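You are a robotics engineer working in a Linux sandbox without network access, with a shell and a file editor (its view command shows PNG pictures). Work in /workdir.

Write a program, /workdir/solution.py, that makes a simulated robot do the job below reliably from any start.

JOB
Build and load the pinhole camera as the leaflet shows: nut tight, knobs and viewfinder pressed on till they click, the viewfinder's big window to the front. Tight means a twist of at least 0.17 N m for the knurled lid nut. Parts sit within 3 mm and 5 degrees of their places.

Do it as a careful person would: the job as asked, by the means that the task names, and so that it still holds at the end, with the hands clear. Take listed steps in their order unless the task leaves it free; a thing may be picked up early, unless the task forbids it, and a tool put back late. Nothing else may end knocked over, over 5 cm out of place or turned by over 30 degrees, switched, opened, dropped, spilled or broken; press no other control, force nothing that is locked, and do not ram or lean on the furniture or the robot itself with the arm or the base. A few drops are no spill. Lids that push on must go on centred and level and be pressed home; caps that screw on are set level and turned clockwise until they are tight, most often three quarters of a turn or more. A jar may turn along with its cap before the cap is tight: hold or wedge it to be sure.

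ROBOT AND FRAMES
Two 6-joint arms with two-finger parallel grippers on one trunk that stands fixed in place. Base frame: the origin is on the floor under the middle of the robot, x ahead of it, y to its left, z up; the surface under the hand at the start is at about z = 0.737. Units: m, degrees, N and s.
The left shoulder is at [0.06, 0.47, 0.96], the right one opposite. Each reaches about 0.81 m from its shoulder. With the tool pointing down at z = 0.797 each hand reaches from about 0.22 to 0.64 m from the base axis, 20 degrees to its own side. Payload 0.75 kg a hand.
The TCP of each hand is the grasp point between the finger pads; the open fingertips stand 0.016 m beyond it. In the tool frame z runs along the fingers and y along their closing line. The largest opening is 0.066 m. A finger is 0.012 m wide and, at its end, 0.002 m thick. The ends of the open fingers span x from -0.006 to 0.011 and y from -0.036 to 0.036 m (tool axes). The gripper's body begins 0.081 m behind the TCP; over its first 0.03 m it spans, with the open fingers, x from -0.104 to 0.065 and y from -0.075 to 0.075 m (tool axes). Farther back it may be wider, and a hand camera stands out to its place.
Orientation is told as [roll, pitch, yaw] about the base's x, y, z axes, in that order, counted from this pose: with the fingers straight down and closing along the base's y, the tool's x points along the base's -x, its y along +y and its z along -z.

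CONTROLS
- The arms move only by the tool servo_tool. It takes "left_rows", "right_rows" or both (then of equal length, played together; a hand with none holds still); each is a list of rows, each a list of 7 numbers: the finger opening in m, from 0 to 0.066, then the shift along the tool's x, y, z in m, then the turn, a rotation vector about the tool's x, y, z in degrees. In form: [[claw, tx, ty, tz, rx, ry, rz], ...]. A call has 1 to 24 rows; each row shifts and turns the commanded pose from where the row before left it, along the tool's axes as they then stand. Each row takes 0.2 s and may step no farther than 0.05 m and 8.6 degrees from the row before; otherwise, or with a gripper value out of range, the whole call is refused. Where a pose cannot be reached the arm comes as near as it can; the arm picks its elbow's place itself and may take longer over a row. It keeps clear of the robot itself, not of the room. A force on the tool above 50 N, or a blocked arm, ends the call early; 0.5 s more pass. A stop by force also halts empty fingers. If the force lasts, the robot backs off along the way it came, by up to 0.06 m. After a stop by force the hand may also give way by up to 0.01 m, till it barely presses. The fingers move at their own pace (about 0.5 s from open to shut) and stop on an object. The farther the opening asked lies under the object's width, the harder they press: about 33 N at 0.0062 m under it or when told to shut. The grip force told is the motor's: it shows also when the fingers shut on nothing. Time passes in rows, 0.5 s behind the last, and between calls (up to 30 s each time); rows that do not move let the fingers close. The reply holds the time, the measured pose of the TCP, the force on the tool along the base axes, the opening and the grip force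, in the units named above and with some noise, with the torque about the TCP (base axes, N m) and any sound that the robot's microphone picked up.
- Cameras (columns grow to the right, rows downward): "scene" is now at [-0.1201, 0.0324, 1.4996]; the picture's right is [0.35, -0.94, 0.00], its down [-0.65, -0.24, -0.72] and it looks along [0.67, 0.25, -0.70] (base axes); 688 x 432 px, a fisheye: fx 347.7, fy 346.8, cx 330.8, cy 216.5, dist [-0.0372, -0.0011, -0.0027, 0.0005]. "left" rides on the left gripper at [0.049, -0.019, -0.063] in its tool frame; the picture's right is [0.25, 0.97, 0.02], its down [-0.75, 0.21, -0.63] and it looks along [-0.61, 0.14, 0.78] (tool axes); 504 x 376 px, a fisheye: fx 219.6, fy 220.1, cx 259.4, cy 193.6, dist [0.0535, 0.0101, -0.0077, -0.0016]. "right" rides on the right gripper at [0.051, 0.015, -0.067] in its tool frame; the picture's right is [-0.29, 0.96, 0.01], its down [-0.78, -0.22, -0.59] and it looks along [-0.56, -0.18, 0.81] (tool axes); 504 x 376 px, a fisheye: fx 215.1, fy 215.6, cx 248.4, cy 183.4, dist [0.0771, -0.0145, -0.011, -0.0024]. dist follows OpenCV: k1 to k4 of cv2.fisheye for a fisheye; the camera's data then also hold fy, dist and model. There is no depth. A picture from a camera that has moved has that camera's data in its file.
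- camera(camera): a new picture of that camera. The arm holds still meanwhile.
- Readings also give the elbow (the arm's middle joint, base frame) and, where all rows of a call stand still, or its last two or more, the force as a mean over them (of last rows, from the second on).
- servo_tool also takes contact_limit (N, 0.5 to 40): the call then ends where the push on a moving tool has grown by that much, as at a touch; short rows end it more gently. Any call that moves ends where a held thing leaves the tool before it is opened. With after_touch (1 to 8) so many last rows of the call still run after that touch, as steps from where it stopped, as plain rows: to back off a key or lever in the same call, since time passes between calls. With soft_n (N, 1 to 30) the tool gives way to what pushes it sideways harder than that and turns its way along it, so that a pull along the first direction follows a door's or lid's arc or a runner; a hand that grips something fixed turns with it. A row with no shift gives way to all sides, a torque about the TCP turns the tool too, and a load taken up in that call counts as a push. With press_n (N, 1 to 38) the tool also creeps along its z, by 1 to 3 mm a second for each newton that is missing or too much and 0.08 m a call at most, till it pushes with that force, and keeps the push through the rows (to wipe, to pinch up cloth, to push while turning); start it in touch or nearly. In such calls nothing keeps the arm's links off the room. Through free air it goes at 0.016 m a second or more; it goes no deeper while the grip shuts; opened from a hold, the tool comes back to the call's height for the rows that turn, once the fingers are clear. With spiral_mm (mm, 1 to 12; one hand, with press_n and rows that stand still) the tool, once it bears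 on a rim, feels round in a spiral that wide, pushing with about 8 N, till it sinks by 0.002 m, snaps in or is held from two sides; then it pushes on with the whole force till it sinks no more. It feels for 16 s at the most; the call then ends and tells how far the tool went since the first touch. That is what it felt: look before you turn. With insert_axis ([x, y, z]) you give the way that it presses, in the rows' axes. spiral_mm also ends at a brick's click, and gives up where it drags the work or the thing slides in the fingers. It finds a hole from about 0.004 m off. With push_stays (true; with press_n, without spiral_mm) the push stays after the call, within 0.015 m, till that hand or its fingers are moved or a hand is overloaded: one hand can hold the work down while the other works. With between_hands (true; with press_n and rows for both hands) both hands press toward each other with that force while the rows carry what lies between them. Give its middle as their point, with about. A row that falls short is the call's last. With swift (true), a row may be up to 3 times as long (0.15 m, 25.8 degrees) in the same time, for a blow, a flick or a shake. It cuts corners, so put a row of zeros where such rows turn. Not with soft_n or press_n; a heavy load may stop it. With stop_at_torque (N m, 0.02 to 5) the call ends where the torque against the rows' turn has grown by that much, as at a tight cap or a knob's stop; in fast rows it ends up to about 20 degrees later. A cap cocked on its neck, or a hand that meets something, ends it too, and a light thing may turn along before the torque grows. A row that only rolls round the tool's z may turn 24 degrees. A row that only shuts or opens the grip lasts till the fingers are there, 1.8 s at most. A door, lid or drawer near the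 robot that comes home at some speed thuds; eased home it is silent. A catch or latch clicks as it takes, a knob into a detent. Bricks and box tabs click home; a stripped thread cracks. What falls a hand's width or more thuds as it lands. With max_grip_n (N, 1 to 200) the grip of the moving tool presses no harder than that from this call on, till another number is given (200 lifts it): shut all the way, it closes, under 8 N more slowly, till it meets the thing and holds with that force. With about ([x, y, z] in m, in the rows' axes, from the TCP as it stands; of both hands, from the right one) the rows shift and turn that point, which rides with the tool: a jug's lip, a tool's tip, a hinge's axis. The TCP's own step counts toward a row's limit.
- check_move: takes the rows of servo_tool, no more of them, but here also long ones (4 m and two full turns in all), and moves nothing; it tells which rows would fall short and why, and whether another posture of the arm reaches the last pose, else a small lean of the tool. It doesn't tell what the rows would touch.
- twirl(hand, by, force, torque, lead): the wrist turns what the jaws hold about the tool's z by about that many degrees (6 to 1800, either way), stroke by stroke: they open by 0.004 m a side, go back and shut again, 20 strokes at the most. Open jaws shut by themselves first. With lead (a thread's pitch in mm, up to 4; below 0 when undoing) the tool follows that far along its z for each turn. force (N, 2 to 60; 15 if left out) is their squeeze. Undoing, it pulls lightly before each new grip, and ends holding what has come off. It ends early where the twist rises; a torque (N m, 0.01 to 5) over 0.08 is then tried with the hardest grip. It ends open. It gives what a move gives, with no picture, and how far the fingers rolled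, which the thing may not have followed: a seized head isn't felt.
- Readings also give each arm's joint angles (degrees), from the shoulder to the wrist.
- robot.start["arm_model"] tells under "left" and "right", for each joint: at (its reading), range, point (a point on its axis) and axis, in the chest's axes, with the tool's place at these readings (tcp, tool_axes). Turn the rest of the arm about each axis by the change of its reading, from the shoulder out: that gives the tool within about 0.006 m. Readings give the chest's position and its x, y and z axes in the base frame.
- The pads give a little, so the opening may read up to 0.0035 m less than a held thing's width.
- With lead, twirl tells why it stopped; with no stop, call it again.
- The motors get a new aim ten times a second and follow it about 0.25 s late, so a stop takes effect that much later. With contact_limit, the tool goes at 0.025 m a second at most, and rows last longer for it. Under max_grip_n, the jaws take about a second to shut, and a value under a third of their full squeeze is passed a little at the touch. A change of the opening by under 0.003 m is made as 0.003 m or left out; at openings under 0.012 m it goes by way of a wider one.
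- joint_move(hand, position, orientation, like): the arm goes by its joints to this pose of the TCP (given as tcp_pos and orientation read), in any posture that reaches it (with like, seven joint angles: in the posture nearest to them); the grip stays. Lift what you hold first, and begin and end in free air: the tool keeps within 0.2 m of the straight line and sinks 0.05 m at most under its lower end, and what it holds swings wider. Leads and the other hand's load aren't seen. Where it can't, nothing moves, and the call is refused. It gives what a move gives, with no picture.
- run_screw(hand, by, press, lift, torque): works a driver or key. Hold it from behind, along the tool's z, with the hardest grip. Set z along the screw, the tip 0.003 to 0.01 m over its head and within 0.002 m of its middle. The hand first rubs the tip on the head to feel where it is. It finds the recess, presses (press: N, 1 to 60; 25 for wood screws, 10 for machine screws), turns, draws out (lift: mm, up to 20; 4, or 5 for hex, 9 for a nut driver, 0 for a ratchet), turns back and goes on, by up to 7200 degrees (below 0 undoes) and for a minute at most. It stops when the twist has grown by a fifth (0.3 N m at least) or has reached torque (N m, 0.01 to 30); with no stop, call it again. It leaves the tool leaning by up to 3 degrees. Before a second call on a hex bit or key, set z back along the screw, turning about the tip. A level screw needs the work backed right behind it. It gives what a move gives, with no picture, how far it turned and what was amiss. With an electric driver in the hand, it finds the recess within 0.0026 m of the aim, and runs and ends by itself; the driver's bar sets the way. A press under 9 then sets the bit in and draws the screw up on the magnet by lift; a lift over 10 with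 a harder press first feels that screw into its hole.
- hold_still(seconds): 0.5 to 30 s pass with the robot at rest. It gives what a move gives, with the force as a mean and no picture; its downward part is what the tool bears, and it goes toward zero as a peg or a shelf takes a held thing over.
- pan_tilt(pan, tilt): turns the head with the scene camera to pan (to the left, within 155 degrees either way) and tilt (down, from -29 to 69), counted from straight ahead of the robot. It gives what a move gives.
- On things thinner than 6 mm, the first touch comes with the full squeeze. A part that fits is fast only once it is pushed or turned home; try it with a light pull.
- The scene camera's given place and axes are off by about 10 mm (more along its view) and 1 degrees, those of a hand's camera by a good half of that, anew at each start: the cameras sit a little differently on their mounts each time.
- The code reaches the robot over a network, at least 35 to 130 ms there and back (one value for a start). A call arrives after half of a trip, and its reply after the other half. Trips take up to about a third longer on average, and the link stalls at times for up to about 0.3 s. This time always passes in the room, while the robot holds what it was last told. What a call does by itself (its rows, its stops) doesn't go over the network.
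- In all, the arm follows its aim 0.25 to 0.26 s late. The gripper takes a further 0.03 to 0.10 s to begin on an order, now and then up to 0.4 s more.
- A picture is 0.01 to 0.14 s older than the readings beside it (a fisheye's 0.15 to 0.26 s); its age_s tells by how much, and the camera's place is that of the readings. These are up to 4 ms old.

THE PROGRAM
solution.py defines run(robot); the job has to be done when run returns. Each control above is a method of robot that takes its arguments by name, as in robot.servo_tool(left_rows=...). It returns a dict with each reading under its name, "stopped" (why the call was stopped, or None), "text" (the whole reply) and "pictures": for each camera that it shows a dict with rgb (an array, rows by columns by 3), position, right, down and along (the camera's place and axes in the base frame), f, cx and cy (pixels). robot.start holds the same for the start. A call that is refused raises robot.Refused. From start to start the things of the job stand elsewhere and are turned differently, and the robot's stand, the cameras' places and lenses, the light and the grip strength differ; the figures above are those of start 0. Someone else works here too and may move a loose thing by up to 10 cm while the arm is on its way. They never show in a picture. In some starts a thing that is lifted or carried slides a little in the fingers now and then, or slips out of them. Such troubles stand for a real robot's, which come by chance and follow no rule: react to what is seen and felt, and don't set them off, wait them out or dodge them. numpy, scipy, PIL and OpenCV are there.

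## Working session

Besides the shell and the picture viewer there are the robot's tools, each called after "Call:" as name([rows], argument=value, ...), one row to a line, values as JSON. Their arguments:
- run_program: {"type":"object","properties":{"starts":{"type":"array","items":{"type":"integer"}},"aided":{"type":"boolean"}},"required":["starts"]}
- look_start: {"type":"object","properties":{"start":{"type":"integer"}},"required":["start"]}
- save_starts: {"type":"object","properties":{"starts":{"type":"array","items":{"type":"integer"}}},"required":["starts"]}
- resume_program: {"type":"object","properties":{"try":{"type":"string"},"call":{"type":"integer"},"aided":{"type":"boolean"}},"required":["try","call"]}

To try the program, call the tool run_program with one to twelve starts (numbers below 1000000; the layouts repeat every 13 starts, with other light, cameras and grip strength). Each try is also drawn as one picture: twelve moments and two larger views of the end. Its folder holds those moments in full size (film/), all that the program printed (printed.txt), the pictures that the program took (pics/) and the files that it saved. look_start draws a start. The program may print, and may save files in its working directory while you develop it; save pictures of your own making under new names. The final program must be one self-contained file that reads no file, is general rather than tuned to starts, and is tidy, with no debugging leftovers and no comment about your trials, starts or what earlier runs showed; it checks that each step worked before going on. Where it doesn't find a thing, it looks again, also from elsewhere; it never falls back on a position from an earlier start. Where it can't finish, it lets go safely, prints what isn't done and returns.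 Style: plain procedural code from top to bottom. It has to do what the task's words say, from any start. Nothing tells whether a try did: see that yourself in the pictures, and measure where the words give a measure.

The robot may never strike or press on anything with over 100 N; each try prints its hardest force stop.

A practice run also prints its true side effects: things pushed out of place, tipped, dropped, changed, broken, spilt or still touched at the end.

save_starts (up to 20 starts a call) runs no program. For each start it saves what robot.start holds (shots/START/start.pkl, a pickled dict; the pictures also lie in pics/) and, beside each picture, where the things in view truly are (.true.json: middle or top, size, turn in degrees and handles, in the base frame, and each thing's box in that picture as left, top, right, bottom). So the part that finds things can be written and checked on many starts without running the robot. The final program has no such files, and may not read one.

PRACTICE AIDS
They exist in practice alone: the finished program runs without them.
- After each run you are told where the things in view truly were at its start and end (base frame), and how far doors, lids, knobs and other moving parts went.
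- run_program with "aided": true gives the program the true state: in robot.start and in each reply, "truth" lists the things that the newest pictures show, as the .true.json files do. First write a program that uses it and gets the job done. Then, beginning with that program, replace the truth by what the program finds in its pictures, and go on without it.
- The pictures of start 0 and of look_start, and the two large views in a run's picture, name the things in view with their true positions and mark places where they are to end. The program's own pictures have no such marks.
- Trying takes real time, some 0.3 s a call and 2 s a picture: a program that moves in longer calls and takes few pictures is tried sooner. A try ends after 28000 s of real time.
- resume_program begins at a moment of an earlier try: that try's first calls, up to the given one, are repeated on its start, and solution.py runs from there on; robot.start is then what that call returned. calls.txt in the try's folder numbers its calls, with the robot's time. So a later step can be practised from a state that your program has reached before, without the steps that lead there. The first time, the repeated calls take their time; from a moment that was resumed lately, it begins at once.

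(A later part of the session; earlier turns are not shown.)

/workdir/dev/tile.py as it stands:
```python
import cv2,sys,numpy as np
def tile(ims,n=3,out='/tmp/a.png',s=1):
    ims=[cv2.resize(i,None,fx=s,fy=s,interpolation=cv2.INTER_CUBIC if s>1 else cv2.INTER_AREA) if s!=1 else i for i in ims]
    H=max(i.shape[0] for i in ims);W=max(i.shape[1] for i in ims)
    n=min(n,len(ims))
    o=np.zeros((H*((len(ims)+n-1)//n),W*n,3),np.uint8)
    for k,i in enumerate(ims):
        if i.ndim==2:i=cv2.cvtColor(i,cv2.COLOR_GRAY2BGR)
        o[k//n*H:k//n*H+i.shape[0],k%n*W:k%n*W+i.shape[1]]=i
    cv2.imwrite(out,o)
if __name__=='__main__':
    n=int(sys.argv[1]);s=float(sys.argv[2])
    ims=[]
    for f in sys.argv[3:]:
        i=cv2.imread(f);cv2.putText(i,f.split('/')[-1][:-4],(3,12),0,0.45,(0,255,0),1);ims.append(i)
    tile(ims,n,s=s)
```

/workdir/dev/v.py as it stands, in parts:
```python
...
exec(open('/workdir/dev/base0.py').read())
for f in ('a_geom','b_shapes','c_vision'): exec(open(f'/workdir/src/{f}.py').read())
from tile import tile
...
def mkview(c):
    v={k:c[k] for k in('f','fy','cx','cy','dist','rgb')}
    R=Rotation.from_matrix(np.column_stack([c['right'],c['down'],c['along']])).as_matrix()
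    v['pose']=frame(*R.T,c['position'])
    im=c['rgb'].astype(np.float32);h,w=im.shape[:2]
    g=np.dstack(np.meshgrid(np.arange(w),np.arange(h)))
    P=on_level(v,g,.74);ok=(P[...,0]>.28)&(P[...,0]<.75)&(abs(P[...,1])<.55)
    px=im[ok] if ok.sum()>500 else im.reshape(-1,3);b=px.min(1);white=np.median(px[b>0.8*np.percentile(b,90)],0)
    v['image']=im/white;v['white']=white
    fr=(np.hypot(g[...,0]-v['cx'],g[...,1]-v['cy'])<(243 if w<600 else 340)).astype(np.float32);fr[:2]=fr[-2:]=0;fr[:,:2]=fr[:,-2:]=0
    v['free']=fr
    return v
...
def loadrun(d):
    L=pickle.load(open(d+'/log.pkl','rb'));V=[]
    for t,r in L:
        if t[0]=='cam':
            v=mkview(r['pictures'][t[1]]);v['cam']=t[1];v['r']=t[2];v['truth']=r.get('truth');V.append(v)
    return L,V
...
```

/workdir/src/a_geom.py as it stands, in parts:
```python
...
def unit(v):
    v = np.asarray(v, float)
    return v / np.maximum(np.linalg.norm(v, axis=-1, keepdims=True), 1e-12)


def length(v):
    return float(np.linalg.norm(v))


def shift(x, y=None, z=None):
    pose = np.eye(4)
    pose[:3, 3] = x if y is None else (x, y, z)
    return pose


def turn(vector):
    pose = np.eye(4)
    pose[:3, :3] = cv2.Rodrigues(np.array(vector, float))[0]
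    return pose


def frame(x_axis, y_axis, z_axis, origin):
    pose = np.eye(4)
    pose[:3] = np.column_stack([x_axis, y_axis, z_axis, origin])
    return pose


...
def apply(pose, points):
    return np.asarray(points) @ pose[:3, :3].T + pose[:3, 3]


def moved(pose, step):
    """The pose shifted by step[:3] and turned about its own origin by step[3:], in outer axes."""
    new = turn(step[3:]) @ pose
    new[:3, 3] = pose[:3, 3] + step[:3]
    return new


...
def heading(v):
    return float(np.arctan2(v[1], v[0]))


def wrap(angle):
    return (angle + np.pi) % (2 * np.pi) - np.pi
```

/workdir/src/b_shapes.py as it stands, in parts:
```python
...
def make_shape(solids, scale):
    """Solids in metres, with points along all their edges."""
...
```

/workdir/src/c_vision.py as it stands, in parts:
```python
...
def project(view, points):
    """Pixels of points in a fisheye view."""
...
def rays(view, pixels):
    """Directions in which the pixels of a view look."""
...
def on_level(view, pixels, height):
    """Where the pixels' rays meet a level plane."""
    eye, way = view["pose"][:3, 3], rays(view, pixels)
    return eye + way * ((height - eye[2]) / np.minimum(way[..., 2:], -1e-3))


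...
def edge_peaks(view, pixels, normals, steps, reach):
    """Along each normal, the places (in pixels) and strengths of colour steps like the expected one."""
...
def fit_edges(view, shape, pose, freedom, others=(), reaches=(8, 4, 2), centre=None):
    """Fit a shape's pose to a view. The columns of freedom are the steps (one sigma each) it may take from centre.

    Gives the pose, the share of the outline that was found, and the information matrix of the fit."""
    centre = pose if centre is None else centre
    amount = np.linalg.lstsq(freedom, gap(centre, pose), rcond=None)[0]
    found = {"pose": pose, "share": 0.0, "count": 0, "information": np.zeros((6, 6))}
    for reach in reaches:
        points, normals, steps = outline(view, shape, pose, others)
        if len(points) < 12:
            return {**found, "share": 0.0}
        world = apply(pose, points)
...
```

View /tmp/a.png

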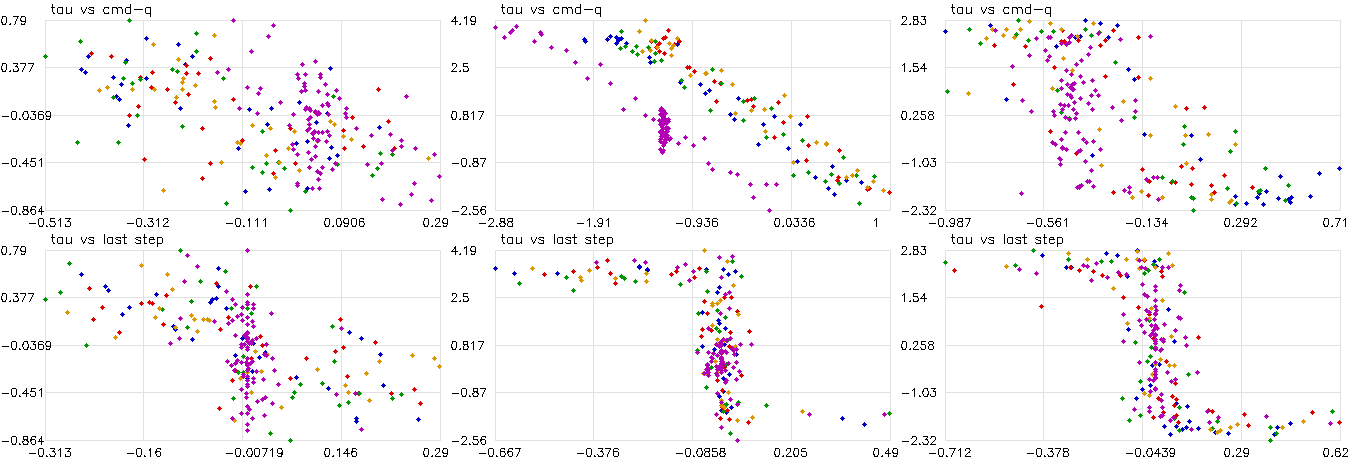

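```bash
cd /workdir
cat > src/d_arm.py <<'E'
# ---------------------------------------------------------------- the arms' kinematics

SIDE = {"left": -1, "right": 1}
SHOULDER = {"left": np.array([0.06, 0.47, 0.96]), "right": np.array([0.06, -0.47, 0.96])}
UPPER_ARM = np.array([0.05955, 0, 0.3])
FOREARM = 0.3
WRIST = 0.1997
LOWEST = np.array([-100, -60, 27, -168, 12, -168]) * DEG
HIGHEST = np.array([100, 66, 150, 168, 120, 168]) * DEG
SAG = np.array([0, 1.5, 0.3, 0, 0, 0]) * DEG              # how far a joint rests from its aim, at half a metre's reach
PLAY = np.array([0.17, 1.1, 0.4, 0.17, 0.17, 0.15]) * DEG   # how far its aim must lead before it moves
STIFFNESS = np.array([120, 132, 250, 60, 60, 20.0])         # N m per radian


def arm_frames(hand, q):
    """Pose of each joint and of the tool, and the joints' axes."""
    s = SIDE[hand]
    steps = ((SHOULDER[hand], s * Z, q[0]), (0 * X, Y, q[1]), (UPPER_ARM, Y, q[2] - np.pi / 2),
             (FOREARM * X, s * X, q[3]), (0 * X, Y, q[4]), (0 * X, s * X, q[5]), (WRIST * X, Y, np.pi / 2))
    pose, poses, axes = np.eye(4), [], []
    for link, axis, angle in steps:
        joint = turn(axis * angle)
        joint[:3, 3] = link
        pose = pose @ joint
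        poses.append(pose)
        axes.append(pose[:3, :3] @ axis)
    return poses, np.array(axes[:6])


def arm_pose(hand, q):
    return arm_frames(hand, q)[0][-1]


def arm_jacobian(hand, q, point=(0, 0, 0)):
    """Motion of a point of the tool (given in tool axes) and the tool's turn, per joint."""
    poses, axes = arm_frames(hand, q)
    levers = apply(poses[-1], point) - np.array([p[:3, 3] for p in poses[:6]])
    return np.vstack([np.cross(axes, levers).T, axes.T])


def arm_angles(hand, pose):
    """Joint angles for a tool pose, or None beyond the arm's length."""
    wrist = pose[:3, 3] - WRIST * pose[:3, 2] - SHOULDER[hand]
    far, upper = length(wrist), length(UPPER_ARM)
    if not 0.1 < far < upper + FOREARM:
        return None
    from_up = np.arccos(wrist[2] / far)
    shoulder = from_up - np.arccos((upper ** 2 + far ** 2 - FOREARM ** 2) / (2 * upper * far)) - np.arctan2(*UPPER_ARM[::2])
    forearm = from_up + np.arccos((FOREARM ** 2 + far ** 2 - upper ** 2) / (2 * FOREARM * far))
    m = (turn(Z * heading(wrist)) @ turn(Y * (forearm - np.pi / 2))).T @ pose @ turn(-Y * np.pi / 2)
    s = SIDE[hand]
    return np.array([s * heading(wrist), shoulder, forearm - shoulder, s * np.arctan2(m[1, 0], -m[2, 0]),
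                     np.arccos(np.clip(m[0, 0], -1, 1)), s * np.arctan2(m[0, 1], m[0, 2])])


def angles_for(job, hand, pose, slack=0.0):
    """The joint readings that put the real tool at a pose, or None. slack widens the joints' ranges."""
    q = arm_angles(hand, pose)
    if q is None:
        return None
    q = wrap(q - job[hand]["offsets"])
    return q if np.all(q > LOWEST - slack) and np.all(q < HIGHEST + slack) else None


def tool_pose(job, hand, q=None):
    """Where the tool really is, by the calibrated arm."""
    return arm_pose(hand, (job[hand]["q"] if q is None else q) + job[hand]["offsets"])


# ---------------------------------------------------------------- moving soft joints with friction

def read_pose(reading, hand):
    pose = shift(reading[hand + "_tcp_pos"])
    pose[:3, :3] = Rotation.from_euler("xyz", reading[hand + "_orientation"], degrees=True).as_matrix() * (-1, 1, -1)
    return pose


def take_reading(job, reading):
    """Keep a reply's joint angles (refined by the finer TCP reading), openings, motor torques and sounds."""
    job["reading"] = reading
    for hand in HANDS:
        arm = job[hand]
        q = np.delete(reading[hand + "_joint angles"], 2) * DEG
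        weights = 1 / np.repeat([0.05 * MM, 0.03 * DEG], 3)
        slopes = arm_jacobian(hand, q) * weights[:, None]
        miss = gap(arm_pose(hand, q), read_pose(reading, hand)) * weights
        arm["q"] = q + np.linalg.solve(slopes.T @ slopes + np.eye(6) / (0.05 * DEG) ** 2, slopes.T @ miss)
        arm["width"] = reading[hand + "_grip_width"]
        arm["torques"] = arm_jacobian(hand, arm["q"], -WRIST * Z)[:3].T @ reading[hand + "_force"]
    job["clicks"] += reading["text"].count("click")
    return reading


def load_share(hand, q):
    """Sag and friction of the shoulder grow with the arm's reach."""
    share = np.ones(6)
    share[1] = length(apply(arm_pose(hand, q), -0.13 * Z)[:2] - SHOULDER[hand][:2]) / 0.5
    return share


def guess_aim(job, hand):
    """After the robot has set its own aim, work out from the motor torques where that lies."""
    arm = job[hand]
    lead = arm["lead"] * load_share(hand, arm["q"])
    lead[1:3] -= (arm["torques"][1:3] - (0.8, 0)) / STIFFNESS[1:3]
    arm["aim_q"] = arm["q"] + lead
    arm["aim"] = arm_pose(hand, arm["aim_q"])


def send(job, hand, aims, pace=0.04, **options):
    """Lead the arm's aim through joint angles. Gives False if the call was cut short."""
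    arm = job[hand]
    steps = []
    aim, last = arm["aim"], arm["aim_q"]
    for goal in aims:
        pieces = [arm_pose(hand, q) for q in np.linspace(last, goal, 7)]
        speed = 6 * np.abs([gap(a, b) for a, b in zip(pieces, pieces[1:])])
        count = max(np.linalg.norm(speed[:, :3], axis=1).max() / pace, np.linalg.norm(speed[:, 3:], axis=1).max() / (8 * DEG))
        for q in np.linspace(last, goal, int(count) + 2)[1:]:
            row = gap(np.eye(4), inv(aim) @ arm_pose(hand, q)) * (count > 0)
            row = np.concatenate([row[:3].round(4), (row[3:] / DEG).round(2)])
            aim = aim @ shift(row[:3]) @ turn(row[3:] * DEG)
            steps.append(([float(arm["claw"]), *row.tolist()], aim, q))
        last = goal
    for first in range(0, len(steps), 24):
        chunk = steps[first:first + 24]
        reply = take_reading(job, job["robot"].servo_tool(**{hand + "_rows": [s[0] for s in chunk]}, **options))
        _, arm["aim"], arm["aim_q"] = chunk[-1]
        if reply["stopped"] or "out of reach" in reply["text"]:
            guess_aim(job, hand)
            return False
    return True


def drive(job, hand, path, pace=0.04, joints=None, learn=True):
    """Take the joints themselves through a path, leading their aims by sag and friction, and learn these."""
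    arm = job[hand]
    before = last = arm["q"]
    aims, way = [], arm["way"]
    joints = np.ones(6, bool) if joints is None else joints
    for q in path:
        way = np.where(joints & (np.abs(q - last) > 1e-4), np.sign(q - last), way)
        lead = (arm["lead"] + way * arm["play"]) * load_share(hand, q)
        if len(path) > 1 and not aims:
            aims.append(np.where(joints, last + lead, arm["aim_q"]))
        aims.append(np.where(joints, q + lead, arm["aim_q"]))
        last = q
    if not send(job, hand, aims, pace):
        return False
    if learn:
        miss = (last - arm["q"]) / load_share(hand, last)
        stuck = joints & (way * (arm["q"] - before) < 0.02 * DEG)
        miss = np.clip(miss, -0.8 * DEG, 0.8 * DEG) * joints + stuck * way * 0.02 * DEG
        turned_round = joints & (way != arm["way"])
        widening = np.clip(arm["play"] + 0.15 * miss * way * turned_round, 0.6 * PLAY, 1.6 * PLAY) - arm["play"]
        arm["play"] = arm["play"] + widening
        arm["lead"] = arm["lead"] + 0.8 * miss - widening * way
    arm["way"] = way
    return True


def pause(job, hand, rows=1):
    return send(job, hand, [job[hand]["aim_q"]] * rows)


def set_claw(job, hand, opening, **options):
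    job[hand]["claw"] = float(np.clip(opening, 0, OPEN))
    return send(job, hand, [job[hand]["aim_q"]] * 2, **options)


def glide(job, hand, goal, pace=0.02, learn=True):
    """Move the tool along a straight line."""
    start = tool_pose(job, hand)
    step = gap(start, goal)
    count = int(max(length(step[:3]) / 0.02, length(step[3:]) / (7 * DEG))) + 2
    path = [angles_for(job, hand, moved(start, step * k / count), 5 * DEG) for k in range(1, count + 1)]
    path = [q for q in path if q is not None]
    return bool(path) and drive(job, hand, path, pace, learn=learn)


def settle(job, hand, goal, point=(0, 0, 0), within=1 * MM, height=None, tries=8):
    """Nudge single joints till a point of the tool lies where the goal pose has it. Gives whether it does."""
    arm = job[hand]
    height = max(within, 1 * MM) if height is None else height
    for attempt in range(tries + 1):
        miss = gap(tool_pose(job, hand) @ shift(point), goal @ shift(point))
        askew = length(miss[3:]) > 0.7 * DEG + 10 * within
        if length(miss[:2]) < within and abs(miss[2]) < height and not askew:
            return True
        if attempt == tries:
            break
        slopes = arm_jacobian(hand, arm["q"] + arm["offsets"], point)
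        step = np.zeros(6)
        if askew:
            step = np.linalg.solve(slopes.T @ slopes + 1e-6 * np.eye(6), slopes.T @ miss)
        else:
            step[[0, 2]] = np.linalg.lstsq(slopes[:2, [0, 2]], miss[:2], rcond=None)[0]
            left_over = miss[2] - slopes[2] @ step
            if abs(left_over) > 0.8 * height or (left_over < -0.5 * height and arm["way"][1] > 0):
                step[:3] = np.linalg.lstsq(slopes[:3, :3], miss[:3], rcond=None)[0]
        joints = np.abs(step) * np.linalg.norm(slopes[:3], axis=0) > 0.5 * within
        joints[3:] = np.abs(step[3:]) > 0.25 * DEG
        if not drive(job, hand, [arm["q"] + np.clip(0.85 * step, -4 * DEG, 4 * DEG)], joints=joints):
            break
    return False


E
cat > src/e_look.py <<'E'
# ---------------------------------------------------------------- taking pictures

OPEN = 0.066
FINGER_TIP = np.array([(-1.3, 0, 15.4), (8.5, 0, 15.4), (8.5, 2.0, 15.4), (-1.3, 2.0, 15.4)]) * MM   # y from the pad outwards
FINGER_ROOT = np.array([(-28.4, 7.6, -60), (23.7, 7.6, -60), (23.7, 35.2, -60), (-28.4, 35.2, -60)]) * MM
KNUCKLE = np.array([(-30, 7, -110), (30, 36, -34)]) * MM
FINGER_EDGES = np.array([((-1.9, 0.17, 13.69), (-21.23, 5.58, -40)), ((0.2, 0, 15.45), (7.0, 0, 15.45)),
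                         ((8.73, 2.5, 14.29), (15.65, 17.57, -20))]) * MM
WORK_AREA = np.array([(0.24, -0.62), (0.86, 0.62)])


def pixel_grid(image, step=1):
    return np.dstack(np.meshgrid(np.arange(0, image.shape[1], step), np.arange(0, image.shape[0], step)))


def in_work_area(points):
    return np.all((points[..., :2] > WORK_AREA[0]) & (points[..., :2] < WORK_AREA[1]), -1)


def finger_cover(view, mount, width):
    """The pixels of a hand camera that the hand's own fingers hide."""
    ways = rays({**view, "pose": mount}, pixel_grid(view["rgb"], 2) + 0.5).astype(np.float32)
    cover = np.zeros(ways.shape[:2], bool)
    wedge = [(unit(np.cross(FINGER_ROOT[k] - FINGER_ROOT[k - 1], FINGER_TIP[k] - FINGER_ROOT[k])), FINGER_TIP[k]) for k in range(4)]
    wedge += [(Z, FINGER_TIP[0]), (-Z, FINGER_ROOT[0])]
    knuckle = [(sign * axis, corner) for sign, corner in zip((-1, 1), KNUCKLE) for axis in (X, Y, Z)]
    knuckle[-1] = (unit((1, 0, 0.62)), np.array([16, 0, -20]) * MM)
    knuckle.append((unit((-1, 0, 1.1)), np.array([16, 0, -20]) * MM))
    for side in ((1, 1, 1), (1, -1, 1)):
        eye = mount[:3, 3] * side - Y * width / 2
        for faces in (wedge, knuckle):
            near, far = np.full(cover.shape, 6 * MM), np.full(cover.shape, 1.0)
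            for normal, point in faces:
                speed = ways @ (normal * side) + 1e-9
                meets = ((point - eye) @ normal + 0.3 * MM) / speed
                near, far = np.where(speed < 0, np.maximum(near, meets), near), np.where(speed > 0, np.minimum(far, meets), far)
            cover |= near < far
    return cv2.dilate(np.kron(cover, np.ones((2, 2))).astype(np.uint8), np.ones((3, 3)))[:len(view["rgb"]), :view["rgb"].shape[1]] > 0


def make_view(job, camera, picture):
    """A picture with its camera's best known pose, in colours relative to the table, and its usable pixels."""
    view = {key: picture[key] for key in ("f", "fy", "cx", "cy", "dist", "rgb")}
    axes = Rotation.from_matrix(np.column_stack([picture["right"], picture["down"], picture["along"]])).as_matrix()
    view.update(camera=camera, told=frame(*axes.T, picture["position"]))
    rgb = view["rgb"].astype(np.float32)
    free = np.zeros(rgb.shape[:2], bool)
    free[2:-2, 2:-2] = True
    free &= np.linalg.norm(pixel_grid(rgb) - np.array(rgb.shape[1::-1]) / 2, axis=2) < rgb.shape[1] / 2 - 5
    if camera == "scene":
        view["pose"] = view["told"] @ job["scene_error"]
    else:
        arm = job[camera]
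        view.update(q=arm["q"], width=arm["width"], pose=tool_pose(job, camera) @ arm["mount"])
        if arm["fingers_seen"]:
            free &= ~finger_cover(view, arm["mount"], arm["width"])
    table = in_work_area(on_level(view, pixel_grid(rgb, 4), job["table"])) & free[::4, ::4]
    colours = rgb[::4, ::4][table if table.sum() > 300 else free[::4, ::4]]
    brightness = colours.min(1)
    white = np.median(colours[brightness >= 0.8 * np.percentile(brightness, 93)], 0)
    view.update(image=rgb / np.maximum(white, 10), free=free.astype(np.float32))
    return view


def snap(job, camera):
    if camera != "scene":
        pause(job, camera)
    return make_view(job, camera, job["robot"].camera(camera=camera)["pictures"][camera])


# ---------------------------------------------------------------- calibration

def fit_fingers(view, mount):
    """The hand camera's pose on the tool, from the outline of the open fingers. Also gives the share found."""
    counts = (40, 8, 40)
    points = np.vstack([np.linspace(a, b, n) for (a, b), n in zip(FINGER_EDGES, counts)]) + Y * view["width"] / 2
    along = np.repeat(unit(FINGER_EDGES[:, 1] - FINGER_EDGES[:, 0]), counts, axis=0)
    inside = np.tile((0, view["width"] / 2 + 6 * MM, -5 * MM), (len(points), 1))
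    points, along, inside = (np.vstack([a, a * (1, -1, 1)]) for a in (points, along, inside))
    spread = np.array([8 * MM, 8 * MM, 14 * MM, 0.4 * DEG, 0.4 * DEG, 0.4 * DEG])

    def seen_from(change):
        return {**view, "pose": mount @ moved(np.eye(4), change * spread)}

    def pixels_and_normals(change):
        trial = seen_from(change)
        pixels = project(trial, points)
        normals = unit(project(trial, points + 1e-4 * along) - pixels)[:, ::-1] * (1, -1)
        return pixels, normals * np.sign(np.sum((pixels - project(trial, inside)) * normals, 1))[:, None]

    results = []
    for guess in np.random.default_rng(0).normal(size=(80, 3)) * np.linspace(0, 1.3, 80)[:, None]:
        change = np.append(guess, np.zeros(3))
        for reach in (40, 25, 12, 6, 3):
            pixels, normals = pixels_and_normals(change)
            place, strength = edge_peaks(view, pixels, normals, np.full((len(points), 3), 1.6), reach)
            pick = np.argmax(strength * np.exp(-(place / reach) ** 2), 1)
            place, strength = (a[np.arange(len(points)), pick] for a in (place, strength))
            goal = pixels + normals * place[:, None]
            change = least_squares(lambda c: np.append(np.sum((project(seen_from(c), points) - goal) * normals, 1) * strength, c / 2),
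                                   change, loss="soft_l1", f_scale=reach / 8, max_nfev=10).x
        results.append((float(np.mean((np.abs(place) < 0.7) & (strength > 0.2))), seen_from(change)["pose"]))
        if results[-1][0] > 0.8:
            break
    return max(results, key=lambda result: result[0])


def note_body(job, view, found):
    """Keep a sighting of the body for the calibration."""
    to_camera = np.kron(np.eye(2), view["pose"][:3, :3].T)
    seen = inv(view["pose"]) @ found["pose"]
    swing = np.eye(6)
    swing[:3, 3:] = np.cross(np.eye(3), seen[:3, 3]).T
    doubt = to_camera @ np.linalg.inv(found["information"] + np.eye(6)) @ to_camera.T
    doubt += swing @ np.diag(np.repeat([0.25 * MM, 0.06 * DEG], 3) ** 2) @ swing.T
    job["sightings"].append({"hand": view["camera"], "q": view["q"], "seen": seen, "scale": job["scale"],
                             "stand": job["stand"], "weights": np.linalg.cholesky(np.linalg.inv(doubt)).T})


def calibrate(job):
    """Fit the joints' offsets, the cameras' mounts, the kit's size and the table's height to all sightings of the body."""
    stands = sorted({s["stand"] for s in job["sightings"]})
    spread = np.concatenate([np.tile([*np.array([2, 0.6, 0.6, 4, 3, 4]) * DEG, *[0.5 * MM] * 3, *[0.2 * DEG] * 3], 2), [0.06, 0.03]])
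    start = []
    for stand in stands:
        s = [s for s in job["sightings"] if s["stand"] == stand][-1]
        body = tool_pose(job, s["hand"], s["q"]) @ job[s["hand"]]["mount"] @ s["seen"]
        start += [body[0, 3], body[1, 3], heading(body[:, 0])]

    def unpack(x):
        values = x[:26] * spread
        arms = {hand: (v[:6], moved(job[hand]["finger_mount"], v[6:])) for hand, v in zip(HANDS, values[:24].reshape(2, 12))}
        bodies = {stand: shift(v[0], v[1], TABLE + values[25]) @ turn(Z * v[2]) for stand, v in zip(stands, x[26:].reshape(-1, 3))}
        return arms, 1 + values[24], bodies

    def misfit(x):
        arms, scale, bodies = unpack(x)
        out = [x[:26]]
        for s in job["sightings"]:
            offsets, mount = arms[s["hand"]]
            expected = inv(arm_pose(s["hand"], s["q"] + offsets) @ mount) @ bodies[s["stand"]]
            expected[:3, 3] *= s["scale"] / scale
            out.append(s["weights"] @ gap(expected, s["seen"]))
        return np.concatenate(out)

    best = least_squares(misfit, np.concatenate([job["calibration"], start]), loss="soft_l1", f_scale=3, x_scale="jac", max_nfev=30)
    arms, scale, bodies = unpack(best.x)
    for hand in HANDS:
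        job[hand]["offsets"], job[hand]["mount"] = arms[hand]
    job.update(calibration=best.x[:26], table=bodies[stands[-1]][2, 3])
    job["places"]["body"] = bodies[stands[-1]]
    set_scale(job, scale)
    return best.fun


def set_scale(job, scale):
    job.update(scale=scale, shapes={name: make_shape(solids, scale) for name, solids in SOLIDS.items()})


TABLE = 0.74


def new_job(robot):
    """Everything that the program knows about the robot and the kit."""
    job = {"robot": robot, "table": TABLE, "scene_error": np.eye(4), "calibration": np.zeros(26), "sightings": [],
           "stand": 0, "places": {}, "fitted": [], "clicks": 0}
    set_scale(job, 1.0)
    for hand in HANDS:
        job[hand] = {"offsets": np.zeros(6), "mount": np.eye(4), "fingers_seen": False, "claw": OPEN, "holds": None,
                     "lead": -SAG, "play": PLAY, "way": np.zeros(6)}
    take_reading(job, robot.start)
    for hand in HANDS:
        told = make_view(job, hand, robot.start["pictures"][hand])["told"]
        job[hand]["mount"] = job[hand]["finger_mount"] = inv(read_pose(robot.start, hand)) @ told
        guess_aim(job, hand)
    return job


E
cat > /tmp/t.py <<'E'
exec(open('dev/v.py').read())
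for f in('d_arm','e_look'):exec(open(f'src/{f}.py').read())
import types
M=pickle.load(open('/tmp/mount2.pkl','rb'));ims=[]
np.set_printoptions(precision=1)
for s in range(33):
    job=new_job(types.SimpleNamespace(start=pickle.load(open(f'shots/{s}/start.pkl','rb'))));o=[s]
    for h in HANDS:
        assert np.abs(arm_angles(h,arm_pose(h,job[h]['q']))-job[h]['q']).max()<1e-6
        t=time.time();v=make_view(job,h,job['robot'].start['pictures'][h]);sh,m=fit_fingers(v,job[h]['mount'])
        o+=[round(sh,2),m[:3,3]*1e3,round(time.time()-t,1)]
        if (s,h) in M:
            o+=[gap(m,M[s,h])*np.repeat([1e3,57.3],3)]
            if s<2:
                L,V=loadrun(f'runs/007_start{s}')
                for v in [v for v in V if v['cam']==h][1:4]:
                    im=v['rgb'][...,::-1].copy();im[...,2]+=finger_cover(v,m,v['r'][h+'_grip_width']).astype(np.uint8)*50;ims.append(im)
    print(*o)
tile(ims,6,s=.55)
E
python3 /tmp/t.py
```

```text
0 0.85 [ 35.1 -17.7 -45.7] 0.0 [ 0.   0.1 -0.1  0.   0.   0. ] 0.97 [ 53.2  18.8 -80.1] 0.0 [-0.   0.   0.1  0.   0.  -0. ]
1 0.97 [ 32.7 -10.1 -56.9] 0.0 [-0.   0.1 -0.1  0.   0.1  0. ] 1.0 [ 41.9   8.6 -64.7] 0.0 [ 0.  0. -0. -0.  0.  0.]
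2 0.98 [ 50.8  -9.  -56.9] 0.0 0.89 [ 47.8  10.5 -55.9] 0.0
3 0.98 [ 57.8 -11.2 -76.3] 0.0 0.95 [ 46.6  15.8 -61.3] 0.0
4 0.87 [ 34.6  -7.4 -58.2] 0.0 0.96 [ 42.8  12.7 -57.6] 0.0
5 0.92 [ 46.   -4.2 -62.5] 0.0 0.95 [ 57.9   6.6 -61.5] 0.0
6 0.96 [ 52.8 -14.  -64.5] 0.0 0.85 [ 50.3  21.1 -54.1] 0.0
7 0.9 [ 41.8  -7.2 -54.5] 0.0 0.95 [ 43.1  16.9 -61.6] 0.0
8 0.93 [ 54.6  -5.2 -66.4] 0.0 0.99 [ 51.5  20.8 -81.4] 0.0
9 0.9 [ 49.7 -15.3 -68.6] 0.0 0.95 [ 49.   11.7 -53.3] 0.0
10 0.91 [ 47.1 -15.8 -61.2] 0.0 0.93 [ 56.9  21.6 -69.9] 0.0
11 0.77 [ 39.6  -4.5 -55.2] 2.2 0.94 [ 39.2  19.8 -62.4] 0.0
12 0.91 [ 49.5  -8.2 -55.1] 0.0 [ 0.   0.3  0.   0.1 -0.   0.1] 0.89 [ 55.2  10.1 -64.8] 0.0 [ 0.1 -0.1  0.1 -0.  -0.1 -0. ]
13 0.83 [ 46.1  -5.3 -57.7] 0.0 0.69 [ 53.2  15.9 -72.4] 2.3
14 0.94 [ 44.  -12.1 -53.4] 0.0 0.99 [ 48.8  14.6 -67.1] 0.0
15 0.97 [ 45.  -14.1 -58.5] 0.0 0.96 [ 44.4  15.6 -62. ] 0.0
16 0.98 [ 46.1 -10.8 -56.6] 0.0 0.95 [ 47.6   8.5 -63.7] 0.0
17 0.84 [ 41.3   1.  -56.5] 0.2 0.88 [ 48.5  13.  -61. ] 0.0
18 0.88 [ 53.8 -12.6 -64.9] 0.0 0.9 [ 58.1   8.9 -68.7] 0.0
19 0.95 [ 48.8 -10.7 -65.3] 0.0 0.98 [ 48.8  12.5 -75.9] 0.0
20 0.74 [ 62.5 -19.8 -77.2] 2.3 0.9 [ 58.8  11.  -74.8] 0.0
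21 0.9 [ 50.7  -9.2 -59.7] 0.0 0.9 [ 57.5   9.7 -62.6] 0.0
22 0.74 [ 51.7 -18.8 -66.9] 2.3 0.95 [ 53.1  16.  -69.5] 0.0
23 0.77 [ 50.3 -14.9 -63.8] 2.3 0.9 [ 49.4  19.  -58.4] 0.0
24 0.96 [ 49.1  -4.8 -72.2] 0.0 0.94 [ 56.4  14.2 -64.9] 0.0
25 0.93 [ 43.9  -6.6 -60.1] 0.0 0.82 [ 52.1   5.4 -75.5] 0.0
26 0.81 [ 53.1 -14.6 -72.3] 0.0 0.82 [ 45.   11.2 -66.2] 0.0
27 0.93 [ 44.6 -10.9 -64.4] 0.0 0.98 [ 46.1  11.7 -60.7] 0.0
28 0.97 [ 51.7 -21.1 -62.1] 0.0 1.0 [ 41.    5.4 -65.4] 0.0
29 1.0 [ 44.2  -9.5 -67.2] 0.0 1.0 [ 50.3  11.9 -61.6] 0.0
30 0.84 [ 52.4  -7.8 -69. ] 0.0 0.9 [ 43.3   6.7 -65.4] 0.0
31 0.77 [ 52.1  -2.4 -66.8] 2.5 0.8 [ 52.1  12.9 -59.2] 2.1
32 0.98 [ 43.3 -11.  -57.4] 0.0 0.95 [ 49.2  13.3 -72.4] 0.0
```

View /tmp/a.png

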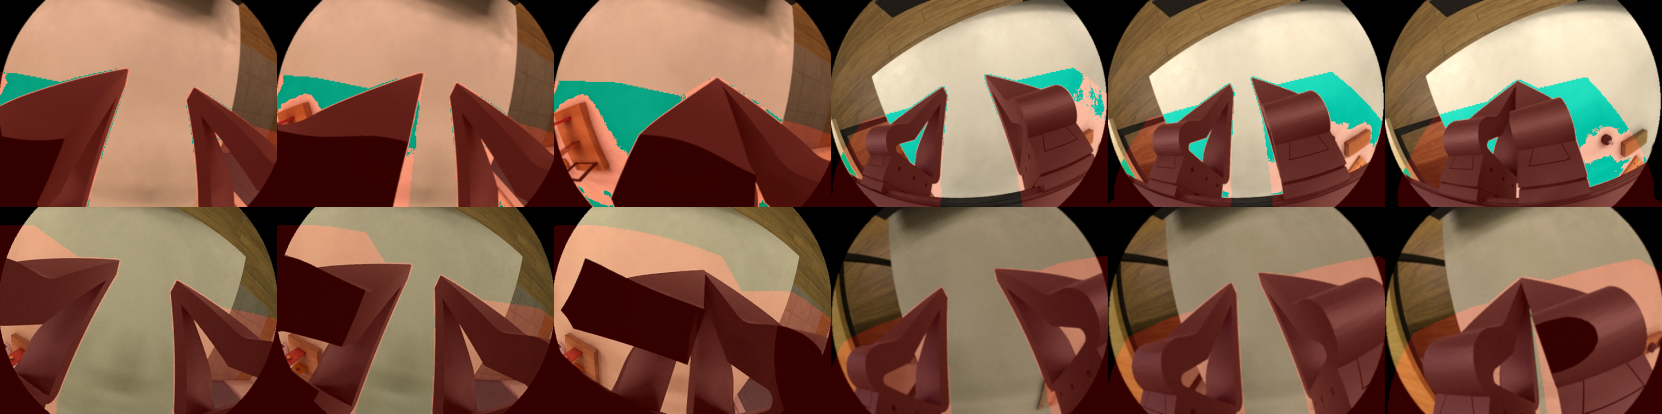

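```bash
cd /workdir && ls -la . src dev runs | head -80
```

```text
.:
total 48
drwxr-xr-x  8 agent agent 4096 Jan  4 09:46 .
drwxr-xr-x 22 root  root  4096 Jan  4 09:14 ..
drwxr-xr-x  2 agent agent 4096 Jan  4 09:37 dev
-rw-r--r--  1 agent agent  610 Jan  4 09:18 lay.py
drwxr-xr-x  2 agent agent 4096 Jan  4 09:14 pics
drwxr-xr-x 13 agent agent 4096 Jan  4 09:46 runs
drwxr-xr-x 35 agent agent 4096 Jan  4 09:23 shots
-rw-r--r--  1 agent agent 6794 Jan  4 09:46 solution.py
drwxr-xr-x  2 agent agent 4096 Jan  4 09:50 src
drwxr-xr-x  3 agent agent 4096 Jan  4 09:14 start0

dev:
total 40
drwxr-xr-x 2 agent agent 4096 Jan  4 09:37 .
drwxr-xr-x 8 agent agent 4096 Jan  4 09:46 ..
-rw-r--r-- 1 agent agent 5487 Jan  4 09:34 base0.py
-rw-r--r-- 1 agent agent  599 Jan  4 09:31 crop.py
-rw-r--r-- 1 agent agent  979 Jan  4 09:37 plot.py
-rw-r--r-- 1 agent agent  526 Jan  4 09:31 show.py
-rw-r--r-- 1 agent agent  735 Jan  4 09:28 tile.py
-rw-r--r-- 1 agent agent 5740 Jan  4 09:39 v.py

runs:
total 52
drwxr-xr-x 13 agent agent 4096 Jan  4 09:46 .
drwxr-xr-x  8 agent agent 4096 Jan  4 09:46 ..
drwxr-xr-x  3 agent agent 4096 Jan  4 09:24 003_start1
drwxr-xr-x  4 agent agent 4096 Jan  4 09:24 004_start1
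drwxr-xr-x  4 agent agent 4096 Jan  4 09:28 005_start1
drwxr-xr-x  4 agent agent 4096 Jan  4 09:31 006_start1
drwxr-xr-x  4 agent agent 4096 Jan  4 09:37 007_start0
drwxr-xr-x  4 agent agent 4096 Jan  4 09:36 007_start1
drwxr-xr-x  4 agent agent 4096 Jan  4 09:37 007_start12
drwxr-xr-x  4 agent agent 4096 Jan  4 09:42 008_start5
drwxr-xr-x  4 agent agent 4096 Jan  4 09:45 009_start5
drwxr-xr-x  4 agent agent 4096 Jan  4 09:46 010_start5
drwxr-xr-x  4 agent agent 4096 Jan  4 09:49 011_start5

src:
total 52
drwxr-xr-x 2 agent agent 4096 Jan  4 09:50 .
drwxr-xr-x 8 agent agent 4096 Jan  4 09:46 ..
-rw-r--r-- 1 agent agent 1787 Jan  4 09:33 a_geom.py
-rw-r--r-- 1 agent agent 3181 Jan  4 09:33 b_shapes.py
-rw-r--r-- 1 agent agent 8565 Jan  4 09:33 c_vision.py
-rw-r--r-- 1 agent agent 9404 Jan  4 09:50 d_arm.py
-rw-r--r-- 1 agent agent 9244 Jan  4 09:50 e_look.py
```

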